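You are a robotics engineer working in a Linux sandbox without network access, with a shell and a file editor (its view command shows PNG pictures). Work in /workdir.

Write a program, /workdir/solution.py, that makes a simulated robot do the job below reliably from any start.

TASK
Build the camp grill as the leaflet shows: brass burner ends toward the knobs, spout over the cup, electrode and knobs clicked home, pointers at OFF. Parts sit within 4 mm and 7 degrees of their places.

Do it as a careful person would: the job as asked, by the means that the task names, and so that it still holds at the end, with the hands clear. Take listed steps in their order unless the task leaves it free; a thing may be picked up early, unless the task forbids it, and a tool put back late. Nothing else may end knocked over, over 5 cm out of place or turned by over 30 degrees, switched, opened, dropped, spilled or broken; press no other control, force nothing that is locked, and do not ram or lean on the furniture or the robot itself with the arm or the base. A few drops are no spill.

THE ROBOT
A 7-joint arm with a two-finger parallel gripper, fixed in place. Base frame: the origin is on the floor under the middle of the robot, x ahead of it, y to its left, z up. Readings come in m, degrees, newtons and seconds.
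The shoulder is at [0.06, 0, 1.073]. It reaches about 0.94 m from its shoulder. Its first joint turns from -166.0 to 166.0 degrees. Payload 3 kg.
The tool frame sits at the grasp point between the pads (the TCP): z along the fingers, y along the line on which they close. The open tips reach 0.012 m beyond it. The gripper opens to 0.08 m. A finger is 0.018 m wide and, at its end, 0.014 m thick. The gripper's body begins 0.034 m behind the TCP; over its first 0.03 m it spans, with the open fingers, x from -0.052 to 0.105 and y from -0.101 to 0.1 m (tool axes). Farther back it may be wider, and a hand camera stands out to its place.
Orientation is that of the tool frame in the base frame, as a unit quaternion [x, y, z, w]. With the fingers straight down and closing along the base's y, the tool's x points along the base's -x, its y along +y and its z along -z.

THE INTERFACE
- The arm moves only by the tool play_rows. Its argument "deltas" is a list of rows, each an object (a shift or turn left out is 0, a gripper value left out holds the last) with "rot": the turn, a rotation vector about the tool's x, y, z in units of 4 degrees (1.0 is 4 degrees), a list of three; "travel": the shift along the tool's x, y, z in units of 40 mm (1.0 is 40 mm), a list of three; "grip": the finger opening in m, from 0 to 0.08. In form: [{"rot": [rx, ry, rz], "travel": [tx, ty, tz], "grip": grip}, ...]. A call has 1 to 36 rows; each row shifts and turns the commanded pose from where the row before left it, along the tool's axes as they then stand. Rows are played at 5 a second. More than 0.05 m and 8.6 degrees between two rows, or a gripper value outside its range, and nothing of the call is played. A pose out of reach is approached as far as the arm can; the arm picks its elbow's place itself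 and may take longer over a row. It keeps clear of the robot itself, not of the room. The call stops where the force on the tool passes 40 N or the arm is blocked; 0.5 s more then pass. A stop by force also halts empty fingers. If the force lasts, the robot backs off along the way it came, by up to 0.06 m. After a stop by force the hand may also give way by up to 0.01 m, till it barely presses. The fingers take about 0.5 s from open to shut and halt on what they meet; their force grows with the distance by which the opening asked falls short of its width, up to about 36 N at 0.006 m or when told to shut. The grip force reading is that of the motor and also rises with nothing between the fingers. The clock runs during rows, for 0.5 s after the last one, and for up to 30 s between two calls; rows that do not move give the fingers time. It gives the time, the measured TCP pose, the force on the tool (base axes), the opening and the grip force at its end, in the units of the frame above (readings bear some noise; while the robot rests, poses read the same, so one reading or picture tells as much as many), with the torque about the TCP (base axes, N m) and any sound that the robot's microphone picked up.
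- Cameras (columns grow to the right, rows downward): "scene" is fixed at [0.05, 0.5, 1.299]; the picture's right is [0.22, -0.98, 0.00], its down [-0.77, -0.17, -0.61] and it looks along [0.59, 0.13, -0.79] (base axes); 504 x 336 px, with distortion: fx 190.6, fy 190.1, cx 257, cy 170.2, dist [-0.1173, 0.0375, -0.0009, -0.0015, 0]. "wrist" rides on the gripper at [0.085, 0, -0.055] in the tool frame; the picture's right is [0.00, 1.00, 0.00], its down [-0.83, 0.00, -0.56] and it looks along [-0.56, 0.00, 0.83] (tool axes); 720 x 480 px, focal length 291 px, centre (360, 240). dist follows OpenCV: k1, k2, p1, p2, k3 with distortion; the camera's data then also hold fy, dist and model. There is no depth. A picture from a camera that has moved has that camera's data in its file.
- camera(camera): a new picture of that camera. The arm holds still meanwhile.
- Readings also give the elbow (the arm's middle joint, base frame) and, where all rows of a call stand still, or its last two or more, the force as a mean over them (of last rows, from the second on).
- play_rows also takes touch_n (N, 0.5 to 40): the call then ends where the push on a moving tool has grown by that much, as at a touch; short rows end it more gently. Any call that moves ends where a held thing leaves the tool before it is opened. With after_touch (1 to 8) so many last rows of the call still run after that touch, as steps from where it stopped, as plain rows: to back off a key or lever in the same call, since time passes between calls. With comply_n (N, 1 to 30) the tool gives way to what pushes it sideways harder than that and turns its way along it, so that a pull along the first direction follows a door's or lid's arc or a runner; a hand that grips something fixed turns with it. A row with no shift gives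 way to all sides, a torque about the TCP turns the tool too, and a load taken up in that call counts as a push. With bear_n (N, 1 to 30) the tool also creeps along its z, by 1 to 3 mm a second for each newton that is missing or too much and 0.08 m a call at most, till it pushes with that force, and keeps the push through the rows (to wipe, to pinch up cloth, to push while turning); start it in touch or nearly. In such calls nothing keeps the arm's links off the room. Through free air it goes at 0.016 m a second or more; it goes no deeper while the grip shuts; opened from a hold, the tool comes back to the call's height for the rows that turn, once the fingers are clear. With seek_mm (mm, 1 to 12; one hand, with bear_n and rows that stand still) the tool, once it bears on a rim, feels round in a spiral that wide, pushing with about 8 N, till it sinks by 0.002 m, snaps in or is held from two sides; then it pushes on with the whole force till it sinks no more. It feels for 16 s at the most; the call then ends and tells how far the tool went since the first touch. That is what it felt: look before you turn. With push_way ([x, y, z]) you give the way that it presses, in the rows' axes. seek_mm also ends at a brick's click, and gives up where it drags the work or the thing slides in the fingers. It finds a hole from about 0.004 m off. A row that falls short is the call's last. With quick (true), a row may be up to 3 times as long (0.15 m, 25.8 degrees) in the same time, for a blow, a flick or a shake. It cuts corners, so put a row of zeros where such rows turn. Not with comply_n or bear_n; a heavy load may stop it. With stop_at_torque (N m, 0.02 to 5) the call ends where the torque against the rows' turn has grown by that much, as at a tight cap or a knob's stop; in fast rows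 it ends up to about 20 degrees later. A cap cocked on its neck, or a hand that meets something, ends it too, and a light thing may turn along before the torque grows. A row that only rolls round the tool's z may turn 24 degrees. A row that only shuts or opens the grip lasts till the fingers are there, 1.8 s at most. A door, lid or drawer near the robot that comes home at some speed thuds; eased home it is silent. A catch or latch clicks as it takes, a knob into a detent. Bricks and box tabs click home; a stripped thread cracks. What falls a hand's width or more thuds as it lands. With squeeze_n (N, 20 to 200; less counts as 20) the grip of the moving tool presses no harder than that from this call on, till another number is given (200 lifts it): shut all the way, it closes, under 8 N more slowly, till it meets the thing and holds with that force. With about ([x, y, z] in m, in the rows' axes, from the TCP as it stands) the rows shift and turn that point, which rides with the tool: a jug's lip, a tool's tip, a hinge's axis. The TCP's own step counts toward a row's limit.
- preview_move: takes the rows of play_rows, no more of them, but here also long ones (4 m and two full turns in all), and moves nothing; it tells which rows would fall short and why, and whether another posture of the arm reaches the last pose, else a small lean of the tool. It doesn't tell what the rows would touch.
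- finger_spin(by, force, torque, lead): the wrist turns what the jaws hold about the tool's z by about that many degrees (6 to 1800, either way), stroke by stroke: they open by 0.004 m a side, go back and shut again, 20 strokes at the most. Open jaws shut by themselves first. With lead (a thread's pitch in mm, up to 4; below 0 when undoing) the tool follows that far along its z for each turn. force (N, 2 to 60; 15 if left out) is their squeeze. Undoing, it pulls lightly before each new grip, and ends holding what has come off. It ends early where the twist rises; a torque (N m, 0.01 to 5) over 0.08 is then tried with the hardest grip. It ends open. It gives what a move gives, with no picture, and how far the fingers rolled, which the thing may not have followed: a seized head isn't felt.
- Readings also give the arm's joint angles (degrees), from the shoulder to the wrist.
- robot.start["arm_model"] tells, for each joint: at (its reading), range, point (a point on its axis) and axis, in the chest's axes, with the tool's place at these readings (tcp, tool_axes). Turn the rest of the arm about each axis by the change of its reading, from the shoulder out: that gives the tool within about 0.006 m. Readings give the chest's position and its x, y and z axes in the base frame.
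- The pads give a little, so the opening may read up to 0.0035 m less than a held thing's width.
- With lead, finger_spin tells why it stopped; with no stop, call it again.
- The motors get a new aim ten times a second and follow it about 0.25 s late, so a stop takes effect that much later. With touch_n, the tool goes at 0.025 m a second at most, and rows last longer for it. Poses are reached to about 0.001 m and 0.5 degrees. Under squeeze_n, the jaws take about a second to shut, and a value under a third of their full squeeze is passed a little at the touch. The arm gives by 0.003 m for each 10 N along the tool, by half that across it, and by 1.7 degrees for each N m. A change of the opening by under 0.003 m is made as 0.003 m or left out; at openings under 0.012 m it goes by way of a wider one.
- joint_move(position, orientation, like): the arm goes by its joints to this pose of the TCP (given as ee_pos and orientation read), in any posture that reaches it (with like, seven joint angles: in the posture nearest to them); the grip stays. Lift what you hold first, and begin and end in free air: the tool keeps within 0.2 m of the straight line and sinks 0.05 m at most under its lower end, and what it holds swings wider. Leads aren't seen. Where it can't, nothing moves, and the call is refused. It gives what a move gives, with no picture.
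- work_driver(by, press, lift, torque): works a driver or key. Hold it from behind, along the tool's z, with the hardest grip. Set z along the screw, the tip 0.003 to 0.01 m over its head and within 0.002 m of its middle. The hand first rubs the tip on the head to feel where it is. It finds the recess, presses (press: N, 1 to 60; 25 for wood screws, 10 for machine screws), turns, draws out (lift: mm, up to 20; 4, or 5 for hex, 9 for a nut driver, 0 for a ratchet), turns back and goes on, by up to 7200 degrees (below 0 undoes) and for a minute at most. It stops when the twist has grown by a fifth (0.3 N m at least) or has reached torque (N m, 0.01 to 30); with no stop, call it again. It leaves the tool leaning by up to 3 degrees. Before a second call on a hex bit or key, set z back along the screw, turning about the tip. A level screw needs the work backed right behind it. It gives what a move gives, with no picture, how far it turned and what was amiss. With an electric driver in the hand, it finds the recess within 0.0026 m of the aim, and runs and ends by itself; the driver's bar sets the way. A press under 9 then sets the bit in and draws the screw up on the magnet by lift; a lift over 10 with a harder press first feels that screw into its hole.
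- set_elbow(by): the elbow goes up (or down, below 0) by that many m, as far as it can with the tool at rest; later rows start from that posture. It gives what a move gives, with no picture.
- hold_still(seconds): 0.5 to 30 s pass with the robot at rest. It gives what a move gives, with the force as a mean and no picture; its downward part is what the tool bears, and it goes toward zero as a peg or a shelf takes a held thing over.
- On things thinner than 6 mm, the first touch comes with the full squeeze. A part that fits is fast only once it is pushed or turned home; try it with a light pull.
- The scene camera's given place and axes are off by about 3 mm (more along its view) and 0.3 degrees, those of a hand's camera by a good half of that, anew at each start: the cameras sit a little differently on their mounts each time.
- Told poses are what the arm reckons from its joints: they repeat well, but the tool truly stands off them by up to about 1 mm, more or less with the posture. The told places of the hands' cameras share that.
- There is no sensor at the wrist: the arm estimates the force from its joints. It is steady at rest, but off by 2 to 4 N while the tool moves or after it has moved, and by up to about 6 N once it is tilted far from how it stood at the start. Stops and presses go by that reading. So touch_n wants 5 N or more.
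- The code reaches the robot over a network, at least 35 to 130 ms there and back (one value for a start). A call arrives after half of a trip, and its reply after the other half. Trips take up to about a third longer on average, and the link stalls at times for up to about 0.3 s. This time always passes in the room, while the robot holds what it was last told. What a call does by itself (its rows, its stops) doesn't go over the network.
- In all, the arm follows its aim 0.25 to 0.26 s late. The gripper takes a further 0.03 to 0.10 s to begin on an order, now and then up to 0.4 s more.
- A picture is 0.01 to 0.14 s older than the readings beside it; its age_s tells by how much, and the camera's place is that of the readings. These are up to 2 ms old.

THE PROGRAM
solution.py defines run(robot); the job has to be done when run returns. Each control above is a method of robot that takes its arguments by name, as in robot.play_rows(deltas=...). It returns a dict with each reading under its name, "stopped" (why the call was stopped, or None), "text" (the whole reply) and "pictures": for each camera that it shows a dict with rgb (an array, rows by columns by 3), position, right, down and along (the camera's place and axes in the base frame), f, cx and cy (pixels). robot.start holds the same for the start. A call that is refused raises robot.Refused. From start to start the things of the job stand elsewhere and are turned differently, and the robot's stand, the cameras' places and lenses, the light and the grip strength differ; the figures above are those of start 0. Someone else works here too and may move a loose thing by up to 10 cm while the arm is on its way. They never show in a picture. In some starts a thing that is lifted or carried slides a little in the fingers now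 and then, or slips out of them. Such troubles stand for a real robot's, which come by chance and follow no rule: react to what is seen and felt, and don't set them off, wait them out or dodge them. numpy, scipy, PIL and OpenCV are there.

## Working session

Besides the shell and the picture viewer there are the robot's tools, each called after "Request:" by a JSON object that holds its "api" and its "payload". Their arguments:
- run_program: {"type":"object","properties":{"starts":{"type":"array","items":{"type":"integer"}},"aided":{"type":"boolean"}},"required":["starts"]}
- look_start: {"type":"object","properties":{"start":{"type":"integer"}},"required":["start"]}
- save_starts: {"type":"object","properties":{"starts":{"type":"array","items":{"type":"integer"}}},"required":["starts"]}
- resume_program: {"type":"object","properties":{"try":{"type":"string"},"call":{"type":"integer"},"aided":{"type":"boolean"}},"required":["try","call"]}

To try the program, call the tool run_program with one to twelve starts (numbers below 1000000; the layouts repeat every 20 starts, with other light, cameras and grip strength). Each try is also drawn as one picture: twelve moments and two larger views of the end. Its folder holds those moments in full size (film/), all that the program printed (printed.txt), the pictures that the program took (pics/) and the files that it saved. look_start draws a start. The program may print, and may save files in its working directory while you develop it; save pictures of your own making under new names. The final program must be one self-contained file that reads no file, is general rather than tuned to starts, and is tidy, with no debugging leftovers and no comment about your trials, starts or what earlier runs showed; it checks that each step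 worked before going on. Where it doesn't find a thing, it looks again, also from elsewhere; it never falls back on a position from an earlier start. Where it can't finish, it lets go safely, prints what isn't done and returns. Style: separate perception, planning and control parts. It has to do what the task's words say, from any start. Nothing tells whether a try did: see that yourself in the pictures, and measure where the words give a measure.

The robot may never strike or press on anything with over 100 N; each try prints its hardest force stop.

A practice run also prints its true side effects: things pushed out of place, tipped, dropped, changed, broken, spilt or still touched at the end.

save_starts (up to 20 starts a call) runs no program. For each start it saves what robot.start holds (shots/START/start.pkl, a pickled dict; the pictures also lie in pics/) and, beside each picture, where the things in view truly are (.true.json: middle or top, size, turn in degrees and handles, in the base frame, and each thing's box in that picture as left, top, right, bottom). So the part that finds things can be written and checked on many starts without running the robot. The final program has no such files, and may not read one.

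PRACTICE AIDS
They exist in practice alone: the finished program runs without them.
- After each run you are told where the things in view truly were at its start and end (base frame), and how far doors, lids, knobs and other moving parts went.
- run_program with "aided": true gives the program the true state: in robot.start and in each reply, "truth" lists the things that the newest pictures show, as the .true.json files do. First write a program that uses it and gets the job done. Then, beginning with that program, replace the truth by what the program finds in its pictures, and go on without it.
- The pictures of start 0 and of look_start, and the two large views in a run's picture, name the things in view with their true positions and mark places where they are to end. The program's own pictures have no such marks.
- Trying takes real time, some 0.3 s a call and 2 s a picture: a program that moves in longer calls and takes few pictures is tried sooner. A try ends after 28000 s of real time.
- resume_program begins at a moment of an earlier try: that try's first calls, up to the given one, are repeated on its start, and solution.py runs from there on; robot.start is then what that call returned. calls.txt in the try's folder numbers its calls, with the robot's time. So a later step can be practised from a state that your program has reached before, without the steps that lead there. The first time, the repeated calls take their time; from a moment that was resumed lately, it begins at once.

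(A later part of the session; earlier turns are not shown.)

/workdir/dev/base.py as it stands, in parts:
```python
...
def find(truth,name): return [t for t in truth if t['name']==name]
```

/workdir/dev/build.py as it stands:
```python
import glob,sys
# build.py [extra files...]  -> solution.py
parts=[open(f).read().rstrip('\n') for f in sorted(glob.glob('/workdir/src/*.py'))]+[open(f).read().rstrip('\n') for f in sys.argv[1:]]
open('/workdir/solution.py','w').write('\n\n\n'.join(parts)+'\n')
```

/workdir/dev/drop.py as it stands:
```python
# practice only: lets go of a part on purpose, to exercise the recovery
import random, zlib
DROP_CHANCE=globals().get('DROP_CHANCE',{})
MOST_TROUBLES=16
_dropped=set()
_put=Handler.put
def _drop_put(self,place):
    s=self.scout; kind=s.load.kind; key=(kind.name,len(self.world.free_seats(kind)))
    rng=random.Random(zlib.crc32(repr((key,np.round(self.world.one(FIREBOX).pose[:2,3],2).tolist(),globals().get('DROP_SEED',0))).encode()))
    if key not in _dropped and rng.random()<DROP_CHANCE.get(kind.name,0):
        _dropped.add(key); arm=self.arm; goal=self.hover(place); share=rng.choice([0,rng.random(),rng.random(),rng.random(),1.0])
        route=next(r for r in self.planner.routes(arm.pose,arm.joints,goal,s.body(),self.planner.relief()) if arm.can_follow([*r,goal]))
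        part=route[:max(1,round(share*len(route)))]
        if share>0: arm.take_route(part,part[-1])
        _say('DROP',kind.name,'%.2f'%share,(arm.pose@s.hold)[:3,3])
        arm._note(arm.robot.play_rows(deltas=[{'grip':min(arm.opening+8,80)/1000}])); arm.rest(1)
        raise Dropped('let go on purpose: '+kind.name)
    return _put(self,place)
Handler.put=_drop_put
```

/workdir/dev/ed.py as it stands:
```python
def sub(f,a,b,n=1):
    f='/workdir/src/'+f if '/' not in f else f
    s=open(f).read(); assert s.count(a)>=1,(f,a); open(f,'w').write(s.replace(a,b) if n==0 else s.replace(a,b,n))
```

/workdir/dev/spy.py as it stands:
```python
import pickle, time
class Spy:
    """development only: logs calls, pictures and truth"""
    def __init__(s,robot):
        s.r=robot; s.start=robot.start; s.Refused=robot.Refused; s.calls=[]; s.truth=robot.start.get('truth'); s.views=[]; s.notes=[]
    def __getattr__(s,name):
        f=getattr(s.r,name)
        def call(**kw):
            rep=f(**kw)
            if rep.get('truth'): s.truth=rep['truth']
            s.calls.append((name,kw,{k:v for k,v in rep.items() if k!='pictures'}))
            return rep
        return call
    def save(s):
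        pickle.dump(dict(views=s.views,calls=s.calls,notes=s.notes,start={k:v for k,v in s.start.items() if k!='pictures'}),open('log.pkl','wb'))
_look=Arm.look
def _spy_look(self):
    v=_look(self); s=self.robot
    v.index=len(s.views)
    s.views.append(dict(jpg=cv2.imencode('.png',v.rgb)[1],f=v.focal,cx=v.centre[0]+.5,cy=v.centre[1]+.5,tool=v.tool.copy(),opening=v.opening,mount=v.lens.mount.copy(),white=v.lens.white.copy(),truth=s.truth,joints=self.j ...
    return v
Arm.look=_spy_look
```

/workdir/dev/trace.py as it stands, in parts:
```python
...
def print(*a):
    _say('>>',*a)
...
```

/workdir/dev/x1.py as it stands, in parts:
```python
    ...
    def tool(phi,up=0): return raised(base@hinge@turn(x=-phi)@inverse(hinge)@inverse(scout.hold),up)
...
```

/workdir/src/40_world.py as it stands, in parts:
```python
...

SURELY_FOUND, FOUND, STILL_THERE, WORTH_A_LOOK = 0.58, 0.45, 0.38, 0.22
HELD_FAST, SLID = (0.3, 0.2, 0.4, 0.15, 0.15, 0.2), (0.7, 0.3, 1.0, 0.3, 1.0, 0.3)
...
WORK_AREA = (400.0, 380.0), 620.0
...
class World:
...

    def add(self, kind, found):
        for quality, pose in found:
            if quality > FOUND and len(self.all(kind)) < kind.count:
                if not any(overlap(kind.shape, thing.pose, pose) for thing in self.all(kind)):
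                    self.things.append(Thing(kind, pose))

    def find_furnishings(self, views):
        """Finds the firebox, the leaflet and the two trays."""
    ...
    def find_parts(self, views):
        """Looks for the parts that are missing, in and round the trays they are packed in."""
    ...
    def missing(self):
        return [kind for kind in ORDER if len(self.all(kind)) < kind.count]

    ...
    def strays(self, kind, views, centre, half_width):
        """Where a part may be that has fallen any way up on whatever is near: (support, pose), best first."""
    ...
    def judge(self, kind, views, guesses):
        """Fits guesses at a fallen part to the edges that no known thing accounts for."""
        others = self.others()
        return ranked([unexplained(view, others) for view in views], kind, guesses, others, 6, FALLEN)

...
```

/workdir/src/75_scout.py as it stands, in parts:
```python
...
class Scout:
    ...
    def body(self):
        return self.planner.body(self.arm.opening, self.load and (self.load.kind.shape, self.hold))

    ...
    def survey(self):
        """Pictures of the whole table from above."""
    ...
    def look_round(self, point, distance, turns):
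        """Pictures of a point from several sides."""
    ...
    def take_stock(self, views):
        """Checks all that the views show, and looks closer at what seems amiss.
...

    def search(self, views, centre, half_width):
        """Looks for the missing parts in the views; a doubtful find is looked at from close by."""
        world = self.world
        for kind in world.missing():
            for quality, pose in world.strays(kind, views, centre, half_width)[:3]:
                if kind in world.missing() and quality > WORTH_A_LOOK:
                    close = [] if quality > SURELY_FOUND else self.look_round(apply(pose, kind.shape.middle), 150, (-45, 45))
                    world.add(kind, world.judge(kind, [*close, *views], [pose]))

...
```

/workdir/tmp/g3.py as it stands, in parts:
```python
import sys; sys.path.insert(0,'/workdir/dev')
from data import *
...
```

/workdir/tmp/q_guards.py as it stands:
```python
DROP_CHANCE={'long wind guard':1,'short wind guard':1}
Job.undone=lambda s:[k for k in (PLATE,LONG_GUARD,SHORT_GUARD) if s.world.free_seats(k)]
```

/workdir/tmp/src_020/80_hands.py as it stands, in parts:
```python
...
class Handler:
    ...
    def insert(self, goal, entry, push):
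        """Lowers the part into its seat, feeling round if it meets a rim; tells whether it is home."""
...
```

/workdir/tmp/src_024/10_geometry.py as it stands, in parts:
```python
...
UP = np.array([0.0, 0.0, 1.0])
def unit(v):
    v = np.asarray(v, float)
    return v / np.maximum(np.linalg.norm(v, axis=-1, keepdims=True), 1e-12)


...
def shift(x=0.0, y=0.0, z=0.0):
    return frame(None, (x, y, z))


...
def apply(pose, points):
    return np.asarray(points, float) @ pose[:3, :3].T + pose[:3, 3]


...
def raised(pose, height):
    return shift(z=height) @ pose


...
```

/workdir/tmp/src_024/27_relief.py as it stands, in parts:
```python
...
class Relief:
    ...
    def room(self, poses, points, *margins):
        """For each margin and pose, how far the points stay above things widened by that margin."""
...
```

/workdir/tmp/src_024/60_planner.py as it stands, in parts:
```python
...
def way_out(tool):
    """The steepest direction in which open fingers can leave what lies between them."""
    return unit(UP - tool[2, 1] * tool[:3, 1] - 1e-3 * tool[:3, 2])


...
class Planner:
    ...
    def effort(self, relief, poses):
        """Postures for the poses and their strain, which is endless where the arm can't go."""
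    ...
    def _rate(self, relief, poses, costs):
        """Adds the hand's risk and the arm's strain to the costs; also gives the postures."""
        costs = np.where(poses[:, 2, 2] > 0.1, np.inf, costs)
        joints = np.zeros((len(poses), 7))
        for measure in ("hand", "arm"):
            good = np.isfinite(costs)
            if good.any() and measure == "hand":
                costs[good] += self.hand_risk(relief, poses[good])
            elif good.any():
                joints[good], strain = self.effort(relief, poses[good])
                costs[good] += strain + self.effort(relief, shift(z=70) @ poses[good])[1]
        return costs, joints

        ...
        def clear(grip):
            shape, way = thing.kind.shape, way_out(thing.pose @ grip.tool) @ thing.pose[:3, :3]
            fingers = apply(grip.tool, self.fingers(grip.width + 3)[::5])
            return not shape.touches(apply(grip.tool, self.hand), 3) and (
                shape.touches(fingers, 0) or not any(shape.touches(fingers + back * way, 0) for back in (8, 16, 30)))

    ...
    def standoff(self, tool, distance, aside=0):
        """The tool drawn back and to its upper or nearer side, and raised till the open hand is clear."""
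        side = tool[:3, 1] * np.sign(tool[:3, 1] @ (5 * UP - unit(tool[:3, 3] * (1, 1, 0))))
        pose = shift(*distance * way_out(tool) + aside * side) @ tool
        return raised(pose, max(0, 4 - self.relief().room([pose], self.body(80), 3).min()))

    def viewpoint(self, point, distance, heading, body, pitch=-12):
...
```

```bash
cd /workdir && grep -h stray runs/0{21,22,23,24}*/trace.txt | sed 's/array//g; s/  */ /g' | python3 -c "
import sys,re,numpy as np
for l in sys.stdin:
    name=re.search(r'stray (.*?) \[',l).group(1)
    a,b=l.split('TRUE')
    c=[(float(q),np.array([float(x) for x in p.replace(' ','').split(',')]),o) for q,p,o in re.findall(r\"\('([\d.]+)', \(\[(.*?)\]\), '(.*?)'\)\",a)]
    t=[(np.array([float(x) for x in p.split(',')])*1e3,y,ti) for p,y,ti in re.findall(r'\(\[(.*?)\], (.*?), (.*?)\)',b)]
    print(l.split()[0],name,[(q,o,int(min([np.linalg.norm(p-x[0]) for x in t] or [999]))) for q,p,o in c])
" | awk '!s[$2$3$4$5$6$7$8]++' | cut -c1-150 | head -50
```

```text
[101|v20] electrode [(0.68, '70 92', 2), (0.51, '-100 20', 93), (0.47, '-34 21', 58)]
[117|v24] knob [(0.74, '-45 1', 1), (0.43, '-45 0', 1), (0.2, '52 128', 155)]
[105|v20] knob [(0.79, '-44 1', 0), (0.23, '145 85', 168), (0.18, '-54 85', 253)]
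[719|v118] cooking plate [(0.82, '-48 0', 1)]
[112|v23] electrode [(0.7, '161 111', 2), (0.41, '45 71', 282), (0.4, '-135 50', 205)]
[128|v27] grease cup [(0.88, '136 1', 0), (0.67, '-44 90', 186), (0.64, '-43 94', 37)]
[128|v27] knob [(0.75, '-43 2', 0), (0.74, '-43 0', 0), (0.34, '-26 140', 107)]
[128|v27] cooking plate [(0.3, '147 4', 17), (0.15, '49 8', 58), (0.15, '133 24', 411)]
[136|v29] long wind guard [(0.52, '146 152', 226), (0.44, '-34 17', 231), (0.43, '46 46', 304)]
[428|v82] flame shield [(0.85, '-45 0', 0), (0.19, '-45 179', 39), (0.15, '137 11', 163)]
[610|v111] cooking plate [(0.42, '147 3', 5)]
[843|v150] long wind guard [(0.35, '136 64', 222), (0.34, '46 148', 139), (0.3, '-45 135', 215)]
[891|v162] long wind guard [(0.89, '-44 105', 1), (0.72, '-53 1', 353), (0.6, '127 129', 355)]
[38|v7] long wind guard [(0.93, '-43 90', 0), (0.41, '46 31', 190), (0.37, '-34 136', 217)]
[168|v29] long wind guard [(0.96, '-133 90', 0), (0.55, '47 48', 65), (0.51, '47 34', 62)]
[122|v23] long wind guard [(0.56, '135 168', 18), (0.55, '-45 34', 19), (0.39, '-45 145', 28)]
[68|v14] grease cup [(0.59, '-45 92', 256), (0.58, '-44 91', 284), (0.51, '-45 85', 325)]
[68|v14] long wind guard [(0.56, '130 20', 214), (0.46, '-135 147', 153), (0.41, '137 164', 21)]
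[125|v25] electrode [(0.82, '-72 1', 1), (0.45, '2 155', 110), (0.43, '-144 52', 39)]
[125|v25] grease cup [(0.58, '135 86', 36), (0.4, '-45 13', 266), (0.27, '136 88', 15)]
[125|v25] knob [(0.3, '137 85', 21), (0.3, '120 137', 12), (0.3, '-40 90', 22)]
[149|v31] long wind guard [(0.57, '-46 149', 279), (0.47, '-45 151', 312), (0.43, '49 0', 214)]
[197|v43] knob [(0.42, '104 79', 25), (0.33, '135 177', 622), (0.33, '136 128', 408)]
[222|v49] long wind guard [(0.73, '-45 165', 304), (0.67, '135 14', 333), (0.54, '38 45', 332)]
[250|v54] knob [(0.24, '132 96', 74), (0.22, '-136 139', 225), (0.22, '40 92', 233)]
[274|v60] cooking plate [(0.47, '-43 1', 3)]
[391|v82] long wind guard [(0.82, '136 90', 0), (0.56, '-45 151', 207), (0.47, '132 119', 194)]
```

```bash
cd /workdir && python3 - <<'E'
import sys; sys.path.insert(0,'/workdir/dev')
from ed import sub
sub('40_world.py','SURELY_FOUND, FOUND, STILL_THERE, WORTH_A_LOOK = 0.58, 0.45, 0.38, 0.22','BEYOND_DOUBT, SURELY_FOUND, FOUND, STILL_THERE, WORTH_A_LOOK = 0.75, 0.58, 0.45, 0.38, 0.22')
a=open('/workdir/src/75_scout.py').read()
i=a.index('    def search(')
a=a[:i]+'''    def search(self, views, centre, half_width, needed):
        """Looks for the missing parts in the views; doubtful finds are compared from close by."""
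        world = self.world
        for kind in world.missing():
            finds = []
            for quality, pose in world.strays(kind, views, centre, half_width)[:3]:
                if kind in world.missing() and quality > WORTH_A_LOOK:
                    close = [] if quality > BEYOND_DOUBT else self.look_round(apply(pose, kind.shape.middle), 150, (-45, 45))
                    finds += world.judge(kind, [*close, *views], [pose])
                    world.add(kind, finds, BEYOND_DOUBT)
            world.add(kind, sorted(finds, key=lambda find: -find[0]), needed)

    def track_down(self, point):
        """Brings the world up to date round a point, and over the whole table if a part is still missing."""
        world = self.world
        views = self.look_round(point, 220, (0, -75, 75))
        self.take_stock(views)
        self.search(views, point, 200, SURELY_FOUND)
        if world.missing():
            views = self.survey()
            self.take_stock(views)
            world.find_furnishings(views)
            world.find_parts(views)
            self.search(views, WORK_AREA[0], 500, FOUND)
'''
open('/workdir/src/75_scout.py','w').write(a)
sub('40_world.py','''    def add(self, kind, found):
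        for quality, pose in found:
            if quality > FOUND and''','''    def add(self, kind, found, needed=FOUND):
        for quality, pose in found:
            if quality > needed and''')
sub('60_planner.py','''        """The tool drawn back and to its upper or nearer side, and raised till the open hand is clear."""
        side = tool[:3, 1] * np.sign(tool[:3, 1] @ (5 * UP - unit(tool[:3, 3] * (1, 1, 0))))
        pose = shift(*distance * way_out(tool) + aside * side) @ tool
        return raised(pose, max(0, 4 - self.relief().room([pose], self.body(80), 3).min()))
''','''        """The tool drawn back and to its upper or nearer side, as far as it reaches, with the open hand clear."""
        relief, way = self.relief(), way_out(tool)
        side = tool[:3, 1] * np.sign(tool[:3, 1] @ (5 * UP - unit(tool[:3, 3] * (1, 1, 0))))
        poses = np.array([shift(*share * (distance * way + aside * side)) @ tool for share in (1, 0.8, 0.6, 0.4)])
        poses[:, 2, 3] += np.maximum(0, 4 - relief.room(poses, self.body(80), 3)[0])
        return poses[np.argmax(self.effort(relief, poses)[1] < 1.5)]
''')
sub('60_planner.py','''                costs[good] += strain + self.effort(relief, shift(z=70) @ poses[good])[1]''','''                ways = [shift(*50 * way_out(pose) + 20 * UP) for pose in poses[good]]
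                costs[good] += strain + self.effort(relief, ways @ poses[good])[1]''')
E
cat tmp/g3.py; cat dev/mkstate.py dev/state.py | cut -c1-300
```

```text
import sys; sys.path.insert(0,'/workdir/dev')
from data import *
np.set_printoptions(precision=1,suppress=True,linewidth=200)
V,L=load('022_start9'); KN={k.name:k for k in KD.values()}
W=World(); W.things=[Thing(KN[n],p,s) for n,p,s in L['views'][169]['world']]
K=Kinematics(L['start']['arm_model'],L['start']['chest position']); P=Planner(K,W)
def show(pl,g): return pl and ('%.1f o%.0f w%.0f'%(pl.cost,pl.opening,pl.grip.width),pl.grip.tool[:3,3],'p%.0f'%(180-tilt_of(g.pose@pl.grip.tool)),pl.place.host.kind.name,round(tilt_of(pl.place.pose)),'p%.0f'%(180-tilt_of(pl.place.pose@pl.grip.tool)))
g=W.one(LONG_GUARD); sc=[x for x in g.kind.grips if x.becomes][0]; print(sc.tool,sc.becomes.tool)
print(apply(LONG_GUARD.stands[0],[(0,0,0),(0,0,68)]),LONG_GUARD.stands[0][:3,1])
for s in range(20):
    W=layout_full(s); P=Planner(K,W); out=[]; t0=time.time()
    for kind in ORDER[:-2]:
        for k,t in enumerate(W.all(kind)): t.seat=k; t.pose=W.seat_pose(kind,k)
    for kind,tray,seat in ((LONG_GUARD,PLATE_TRAY,0),(SHORT_GUARD,BURNER_TRAY,0),(SHORT_GUARD,BURNER_TRAY,1)):
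        g=W.all(kind)[0]; g.seat=None
        if kind is SHORT_GUARD: o=W.all(kind)[1]; o.seat=1-seat; o.pose=W.seat_pose(kind,1-seat)
        g.pose=W.one(tray).pose@shift(0,20,4)@turn(z=37*s)@kind.rests[0]; pl=P.best_plan(g); out.append(pl and '%.1f %s'%(pl.cost,pl.place.host.kind.name))
        g.seat=seat; g.pose=W.seat_pose(kind,g.seat)
    print(s,out,'%.1fs'%(time.time()-t0))
# mkstate.py RUN VIEW -> dev/state.py (restores the world as it was after that view; resume at the printed call)
import pickle,sys,glob,base64
L=pickle.load(open(sorted(glob.glob(f'/workdir/runs/{sys.argv[1]}*/log.pkl'))[0],'rb')); i=int(sys.argv[2])
d=L['views'][i]; w=L['views'][min(i+1,len(L['views'])-1)]
S=dict(world=w['world'],mount=w['mount'],white=w['white'],start={k:L['start'][k] for k in('arm_model','chest position')})
open('/workdir/dev/state.py','w').write(f'''import base64
_ST=pickle.loads(base64.b64decode({base64.b64encode(pickle.dumps(S))!r}))
def _restore(self):
    KN={{k.name:k for k in (FIREBOX,LEAFLET,PLATE_TRAY,BURNER_TRAY,*ORDER)}}
    self.arm.lens.mount,self.arm.lens.white=_ST['mount'],_ST['white']
    self.world.things=[Thing(KN[n],p,s) for n,p,s in _ST['world']]
    self.look()
Scout.get_bearings=_restore
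_ai=Arm.__init__
def _arm_init(self,robot):
    robot.start=dict(robot.start,**_ST['start']); _ai(self,robot)
Arm.__init__=_arm_init
''')
print('resume at call',d['call']-1,[(n[:9],s) for n,p,s in w['world']])
import base64
_ST=pickle.loads(base64.b64decode(b'gASV6Q8AAAAAAAB9lCiMBXdvcmxklF2UKIwHZmlyZWJveJSMFm51bXB5Ll9jb3JlLm11bHRpYXJyYXmUjAxfcmVjb25zdHJ1Y3SUk5SMBW51bXB5lIwHbmRhcnJheZSTlEsAhZRDAWKUh5RSlChLAUsESwSGlGgHjAVkdHlwZZSTlIwCZjiUiYiHlFKUKEsDjAE8lE5OTkr/////Sv////9LAHSUYolDgNnqDfFN8uU/uNkkFdNJ57/67mX3PttZP1/2tIEv
def _restore(self):
    KN={k.name:k for k in (FIREBOX,LEAFLET,PLATE_TRAY,BURNER_TRAY,*ORDER)}
    self.arm.lens.mount,self.arm.lens.white=_ST['mount'],_ST['white']
    self.world.things=[Thing(KN[n],p,s) for n,p,s in _ST['world']]
    self.look()
Scout.get_bearings=_restore
_ai=Arm.__init__
def _arm_init(self,robot):
    robot.start=dict(robot.start,**_ST['start']); _ai(self,robot)
Arm.__init__=_arm_init
```

```bash
cd /workdir && python3 tmp/g3.py 2>&1 | tail -20
```

```text
0 ['6.4 firebox', '6.6 firebox', '6.7 firebox'] 10.1s
1 ['6.4 firebox', '6.7 firebox', '6.6 firebox'] 10.3s
2 ['6.6 firebox', '7.1 firebox', '6.6 firebox'] 10.8s
3 ['6.5 firebox', '6.4 firebox', '7.6 firebox'] 9.5s
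4 ['6.6 firebox', '6.7 firebox', '7.1 firebox'] 11.0s
5 ['6.5 firebox', '6.5 firebox', '7.2 firebox'] 11.8s
6 ['6.7 firebox', '6.9 firebox', '6.8 firebox'] 9.4s
7 ['6.3 firebox', '6.5 firebox', '7.0 firebox'] 10.7s
8 ['6.3 firebox', '6.3 firebox', '7.5 firebox'] 11.7s
9 ['6.6 firebox', '8.8 firebox', '6.4 firebox'] 11.8s
10 ['6.5 firebox', '6.9 firebox', '6.5 firebox'] 11.6s
11 ['6.6 firebox', '7.2 firebox', '6.6 firebox'] 10.8s
12 ['6.7 firebox', '6.9 firebox', '7.2 firebox'] 10.6s
13 ['6.6 firebox', '6.5 firebox', '6.8 firebox'] 10.8s
14 ['6.6 firebox', '6.6 firebox', '7.0 firebox'] 10.4s
15 ['6.8 firebox', '6.5 firebox', '7.2 firebox'] 10.3s
16 ['6.7 firebox', '6.3 firebox', '7.8 firebox'] 10.7s
17 ['6.4 firebox', '6.4 firebox', '7.7 firebox'] 10.1s
18 ['6.3 firebox', '6.3 firebox', '6.5 firebox'] 9.9s
19 ['6.4 firebox', '6.4 firebox', '7.3 firebox'] 10.0s
```

```bash
cd /workdir && python3 dev/build.py dev/spy.py dev/trace.py tmp/q_guards.py dev/drop.py && python3 -c "import ast;ast.parse(open('solution.py').read())"
```

```text
(no output)
```

Request:
{"api": "run_program", "payload": {"starts": [3,5,11,14], "aided": true}}

```text
start 3: the program ran to its end; ended at 779 s after 464 calls; force stops 0; side effects: none; picture: runs/025_start3/film.png
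truly, at the start (base frame, m): camp grill firebox middle [0.456, 0.449, 0.781], turned 139.0 degrees; burner tube middle [0.586, 0.133, 0.752], turned -45.0 degrees; flame shield middle [0.665, 0.212, 0.753], turned -45.0 degrees; burner tube middle [0.622, 0.169, 0.752], turned -45.0 degrees; flame shield middle [0.714, 0.261, 0.753], turned -45.0 degrees; long wind guard middle [0.323, 0.783, 0.778], turned -45.0 degrees; short wind guard middle [0.765, 0.341, 0.778], turned -45.0 degrees; short wind guard middle [0.767, 0.286, 0.778], turned -45.0 degrees; small grease cup middle [0.189, 0.525, 0.762], turned -45.0 degrees; small cooking plate middle [0.231, 0.69, 0.759], turned -45.0 degrees; camp grill knob middle [0.057, 0.658, 0.758], turned -45.0 degrees; camp grill knob middle [0.102, 0.612, 0.758], turned -45.0 degrees; white spark electrode middle [0.141, 0.573, 0.768], turned -45.0 degrees; camp grill plate tray middle [0.223, 0.682, 0.751], turned -45.0 degrees
truly, at the end (base frame, m): camp grill firebox middle [0.459, 0.452, 0.781], turned 138.0 degrees; burner tube middle [0.586, 0.133, 0.752], turned -45.0 degrees; flame shield middle [0.665, 0.212, 0.753], turned -45.0 degrees; burner tube middle [0.622, 0.169, 0.752], turned -45.0 degrees; flame shield middle [0.714, 0.262, 0.753], turned -45.0 degrees; long wind guard middle [0.402, 0.348, 0.834], turned 138.0 degrees; short wind guard middle [0.372, 0.506, 0.834], turned 48.0 degrees; short wind guard middle [0.562, 0.334, 0.834], turned 48.0 degrees; small grease cup middle [0.188, 0.525, 0.762], turned -45.0 degrees; small cooking plate middle [0.472, 0.427, 0.829], turned 138.0 degrees; camp grill knob middle [0.056, 0.657, 0.758], turned -45.0 degrees; camp grill knob middle [0.102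, 0.612, 0.758], turned -45.0 degrees; camp grill leaflet middle [0.744, 0.607, 0.873], turned -37.0 degrees; burner tray middle [0.679, 0.226, 0.751], turned -45.0 degrees; camp grill plate tray middle [0.223, 0.682, 0.751], turned -45.0 degrees
['let go on purpose: long wind guard', 'long wind guard set down on the way', 'let go on purpose: short wind guard', 'let go on purpose: short wind guard', 'short wind guard set down on the way', 'the grill is built']

start 5: the program ran to its end; ended at 1043 s after 467 calls; force stops 0; side effects: none; picture: runs/025_start5/film.png
truly, at the start (base frame, m): camp grill firebox middle [0.421, 0.35, 0.781], turned -45.0 degrees; burner tube middle [0.55, 0.027, 0.752], turned -45.0 degrees; flame shield middle [0.629, 0.106, 0.753], turned -45.0 degrees; burner tube middle [0.586, 0.063, 0.752], turned -45.0 degrees; flame shield middle [0.679, 0.156, 0.753], turned -45.0 degrees; long wind guard middle [0.288, 0.677, 0.778], turned -45.0 degrees; short wind guard middle [0.73, 0.235, 0.778], turned -45.0 degrees; short wind guard middle [0.732, 0.18, 0.778], turned -45.0 degrees; small grease cup middle [0.153, 0.419, 0.762], turned -45.0 degrees; small cooking plate middle [0.195, 0.584, 0.759], turned -45.0 degrees; camp grill knob middle [0.021, 0.552, 0.758], turned -45.0 degrees; camp grill knob middle [0.066, 0.506, 0.758], turned -45.0 degrees; white spark electrode middle [0.117, 0.486, 0.751], turned 70.0 degrees
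truly, at the end (base frame, m): camp grill firebox middle [0.421, 0.35, 0.781], turned -45.0 degrees; long wind guard middle [0.35, 0.648, 0.755], turned -45.0 degrees; small grease cup middle [0.153, 0.419, 0.762], turned -45.0 degrees; small cooking plate middle [0.408, 0.377, 0.829], turned -45.0 degrees; camp grill knob middle [0.021, 0.551, 0.758], turned -45.0 degrees; camp grill knob middle [0.066, 0.506, 0.758], turned -45.0 degrees; white spark electrode middle [0.117, 0.486, 0.751], turned 69.0 degrees; camp grill plate tray middle [0.187, 0.576, 0.751], turned -45.0 degrees; camp grill leaflet middle [0.642, 0.58, 0.873], turned -59.0 degrees
['let go on purpose: long wind guard', "the long wind guard can't be gripped where it lies", "the long wind guard can't be gripped where it lies", "the long wind guard can't be gripped where it lies", "the long wind guard can't be gripped where it lies", "the long wind guard can't be gripped where it lies", "the long wind guard can't be gripped where it lies", "the long wind guard can't be gripped where it lies", "the long wind guard can't be gripped where it lies", "the long wind guard can't be gripped where it lies", "the long wind guard can't be gripped where it lies", "the long wind guard can't be gripped where it lies", "the long wind guard can't be gripped where it lies", "the long wind guard can't be gripped where it lies"]

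start 11: the program ran to its end; ended at 1089 s after 597 calls; force stops 0; side effects: none; picture: runs/025_start11/film.png
truly, at the start (base frame, m): camp grill firebox middle [0.405, 0.276, 0.781], turned -45.0 degrees; burner tube middle [0.55, -0.044, 0.752], turned -45.0 degrees; flame shield middle [0.629, 0.035, 0.753], turned -45.0 degrees; burner tube middle [0.586, -0.008, 0.752], turned -45.0 degrees; flame shield middle [0.679, 0.085, 0.753], turned -45.0 degrees; long wind guard middle [0.288, 0.606, 0.778], turned -45.0 degrees; short wind guard middle [0.73, 0.164, 0.778], turned -45.0 degrees; short wind guard middle [0.732, 0.11, 0.778], turned -45.0 degrees; small grease cup middle [0.153, 0.349, 0.762], turned -45.0 degrees; small cooking plate middle [0.195, 0.513, 0.759], turned -45.0 degrees; camp grill knob middle [0.021, 0.481, 0.758], turned -45.0 degrees; camp grill knob middle [0.066, 0.436, 0.758], turned -45.0 degrees; white spark electrode middle [0.105, 0.419, 0.75], turned -34.0 degrees; burner tray middle [0.643, 0.049, 0.751], turned -45.0 degrees
truly, at the end (base frame, m): camp grill firebox middle [0.405, 0.276, 0.781], turned -45.0 degrees; burner tube middle [0.557, -0.039, 0.752], turned -45.0 degrees; flame shield middle [0.636, 0.04, 0.753], turned -45.0 degrees; burner tube middle [0.593, -0.003, 0.752], turned -45.0 degrees; flame shield middle [0.689, 0.092, 0.753], turned -45.0 degrees; long wind guard middle [0.468, 0.377, 0.834], turned -45.0 degrees; short wind guard middle [0.309, 0.398, 0.834], turned 45.0 degrees; short wind guard middle [0.657, 0.145, 0.758], turned -45.0 degrees; small grease cup middle [0.153, 0.349, 0.762], turned -45.0 degrees; small cooking plate middle [0.393, 0.302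, 0.829], turned -45.0 degrees; camp grill knob middle [0.021, 0.481, 0.758], turned -45.0 degrees; camp grill knob middle [0.066, 0.436, 0.758], turned -45.0 degrees; white spark electrode middle [0.105, 0.419, 0.75], turned -34.0 degrees; burner tray middle [0.651, 0.054, 0.751], turned -45.0 degrees; camp grill leaflet middle [0.682, 0.436, 0.873], turned -51.0 degrees
['let go on purpose: long wind guard', 'let go on purpose: short wind guard', 'the fingers missed the short wind guard', "the short wind guard can't be gripped where it lies", "the short wind guard can't be gripped where it lies", "the short wind guard can't be gripped where it lies", "the short wind guard can't be gripped where it lies", "the short wind guard can't be gripped where it lies", "the short wind guard can't be gripped where it lies", "the short wind guard can't be gripped where it lies", "the short wind guard can't be gripped where it lies", "the short wind guard can't be gripped where it lies", "the short wind guard can't be gripped where it lies", "the short wind guard can't be gripped where it lies"]

start 14: the program ran to its end; ended at 665 s after 400 calls; force stops 1, the hardest at 40 N; side effects: none; picture: runs/025_start14/film.png
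truly, at the start (base frame, m): camp grill firebox middle [0.32, 0.385, 0.781], turned -41.0 degrees; burner tube middle [0.479, 0.098, 0.752], turned -45.0 degrees; flame shield middle [0.559, 0.177, 0.753], turned -45.0 degrees; burner tube middle [0.515, 0.134, 0.752], turned -45.0 degrees; flame shield middle [0.608, 0.226, 0.753], turned -45.0 degrees; long wind guard middle [0.219, 0.748, 0.778], turned -45.0 degrees; short wind guard middle [0.659, 0.305, 0.778], turned -45.0 degrees; short wind guard middle [0.661, 0.251, 0.778], turned -45.0 degrees; small grease cup middle [0.083, 0.492, 0.762], turned -45.0 degrees; small cooking plate middle [0.126, 0.656, 0.759], turned -45.0 degrees; camp grill knob middle [-0.048, 0.625, 0.758], turned -45.0 degrees; camp grill knob middle [-0.003, 0.579, 0.758], turned -45.0 degrees; white spark electrode middle [0.039, 0.562, 0.75], turned 28.0 degrees; camp grill plate tray middle [0.118, 0.649, 0.751], turned -45.0 degrees
truly, at the end (base frame, m): camp grill firebox middle [0.318, 0.388, 0.781], turned -42.0 degrees; burner tube middle [0.479, 0.098, 0.752], turned -45.0 degrees; flame shield middle [0.559, 0.177, 0.753], turned -45.0 degrees; burner tube middle [0.515, 0.134, 0.752], turned -45.0 degrees; flame shield middle [0.608, 0.226, 0.753], turned -45.0 degrees; long wind guard middle [0.375, 0.492, 0.834], turned -42.0 degrees; short wind guard middle [0.215, 0.505, 0.834], turned 48.0 degrees; short wind guard middle [0.404, 0.333, 0.834], turned 48.0 degrees; small grease cup middle [0.083, 0.492, 0.762], turned -46.0 degrees; small cooking plate middle [0.304, 0.414, 0.829], turned -42.0 degrees; camp grill knob middle [-0.047, 0.626, 0.758], turned -46.0 degrees; camp grill knob middle [-0.003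, 0.58, 0.758], turned -46.0 degrees; white spark electrode middle [0.039, 0.563, 0.751], turned 28.0 degrees; camp grill leaflet middle [0.62, 0.579, 0.873], turned -49.0 degrees; burner tray middle [0.573, 0.191, 0.751], turned -45.0 degrees; camp grill plate tray middle [0.119, 0.649, 0.751], turned -46.0 degrees
['let go on purpose: long wind guard', 'let go on purpose: short wind guard', 'short wind guard set down on the way', 'the short wind guard is not where it should be', 'let go on purpose: short wind guard', 'the grill is built']
```

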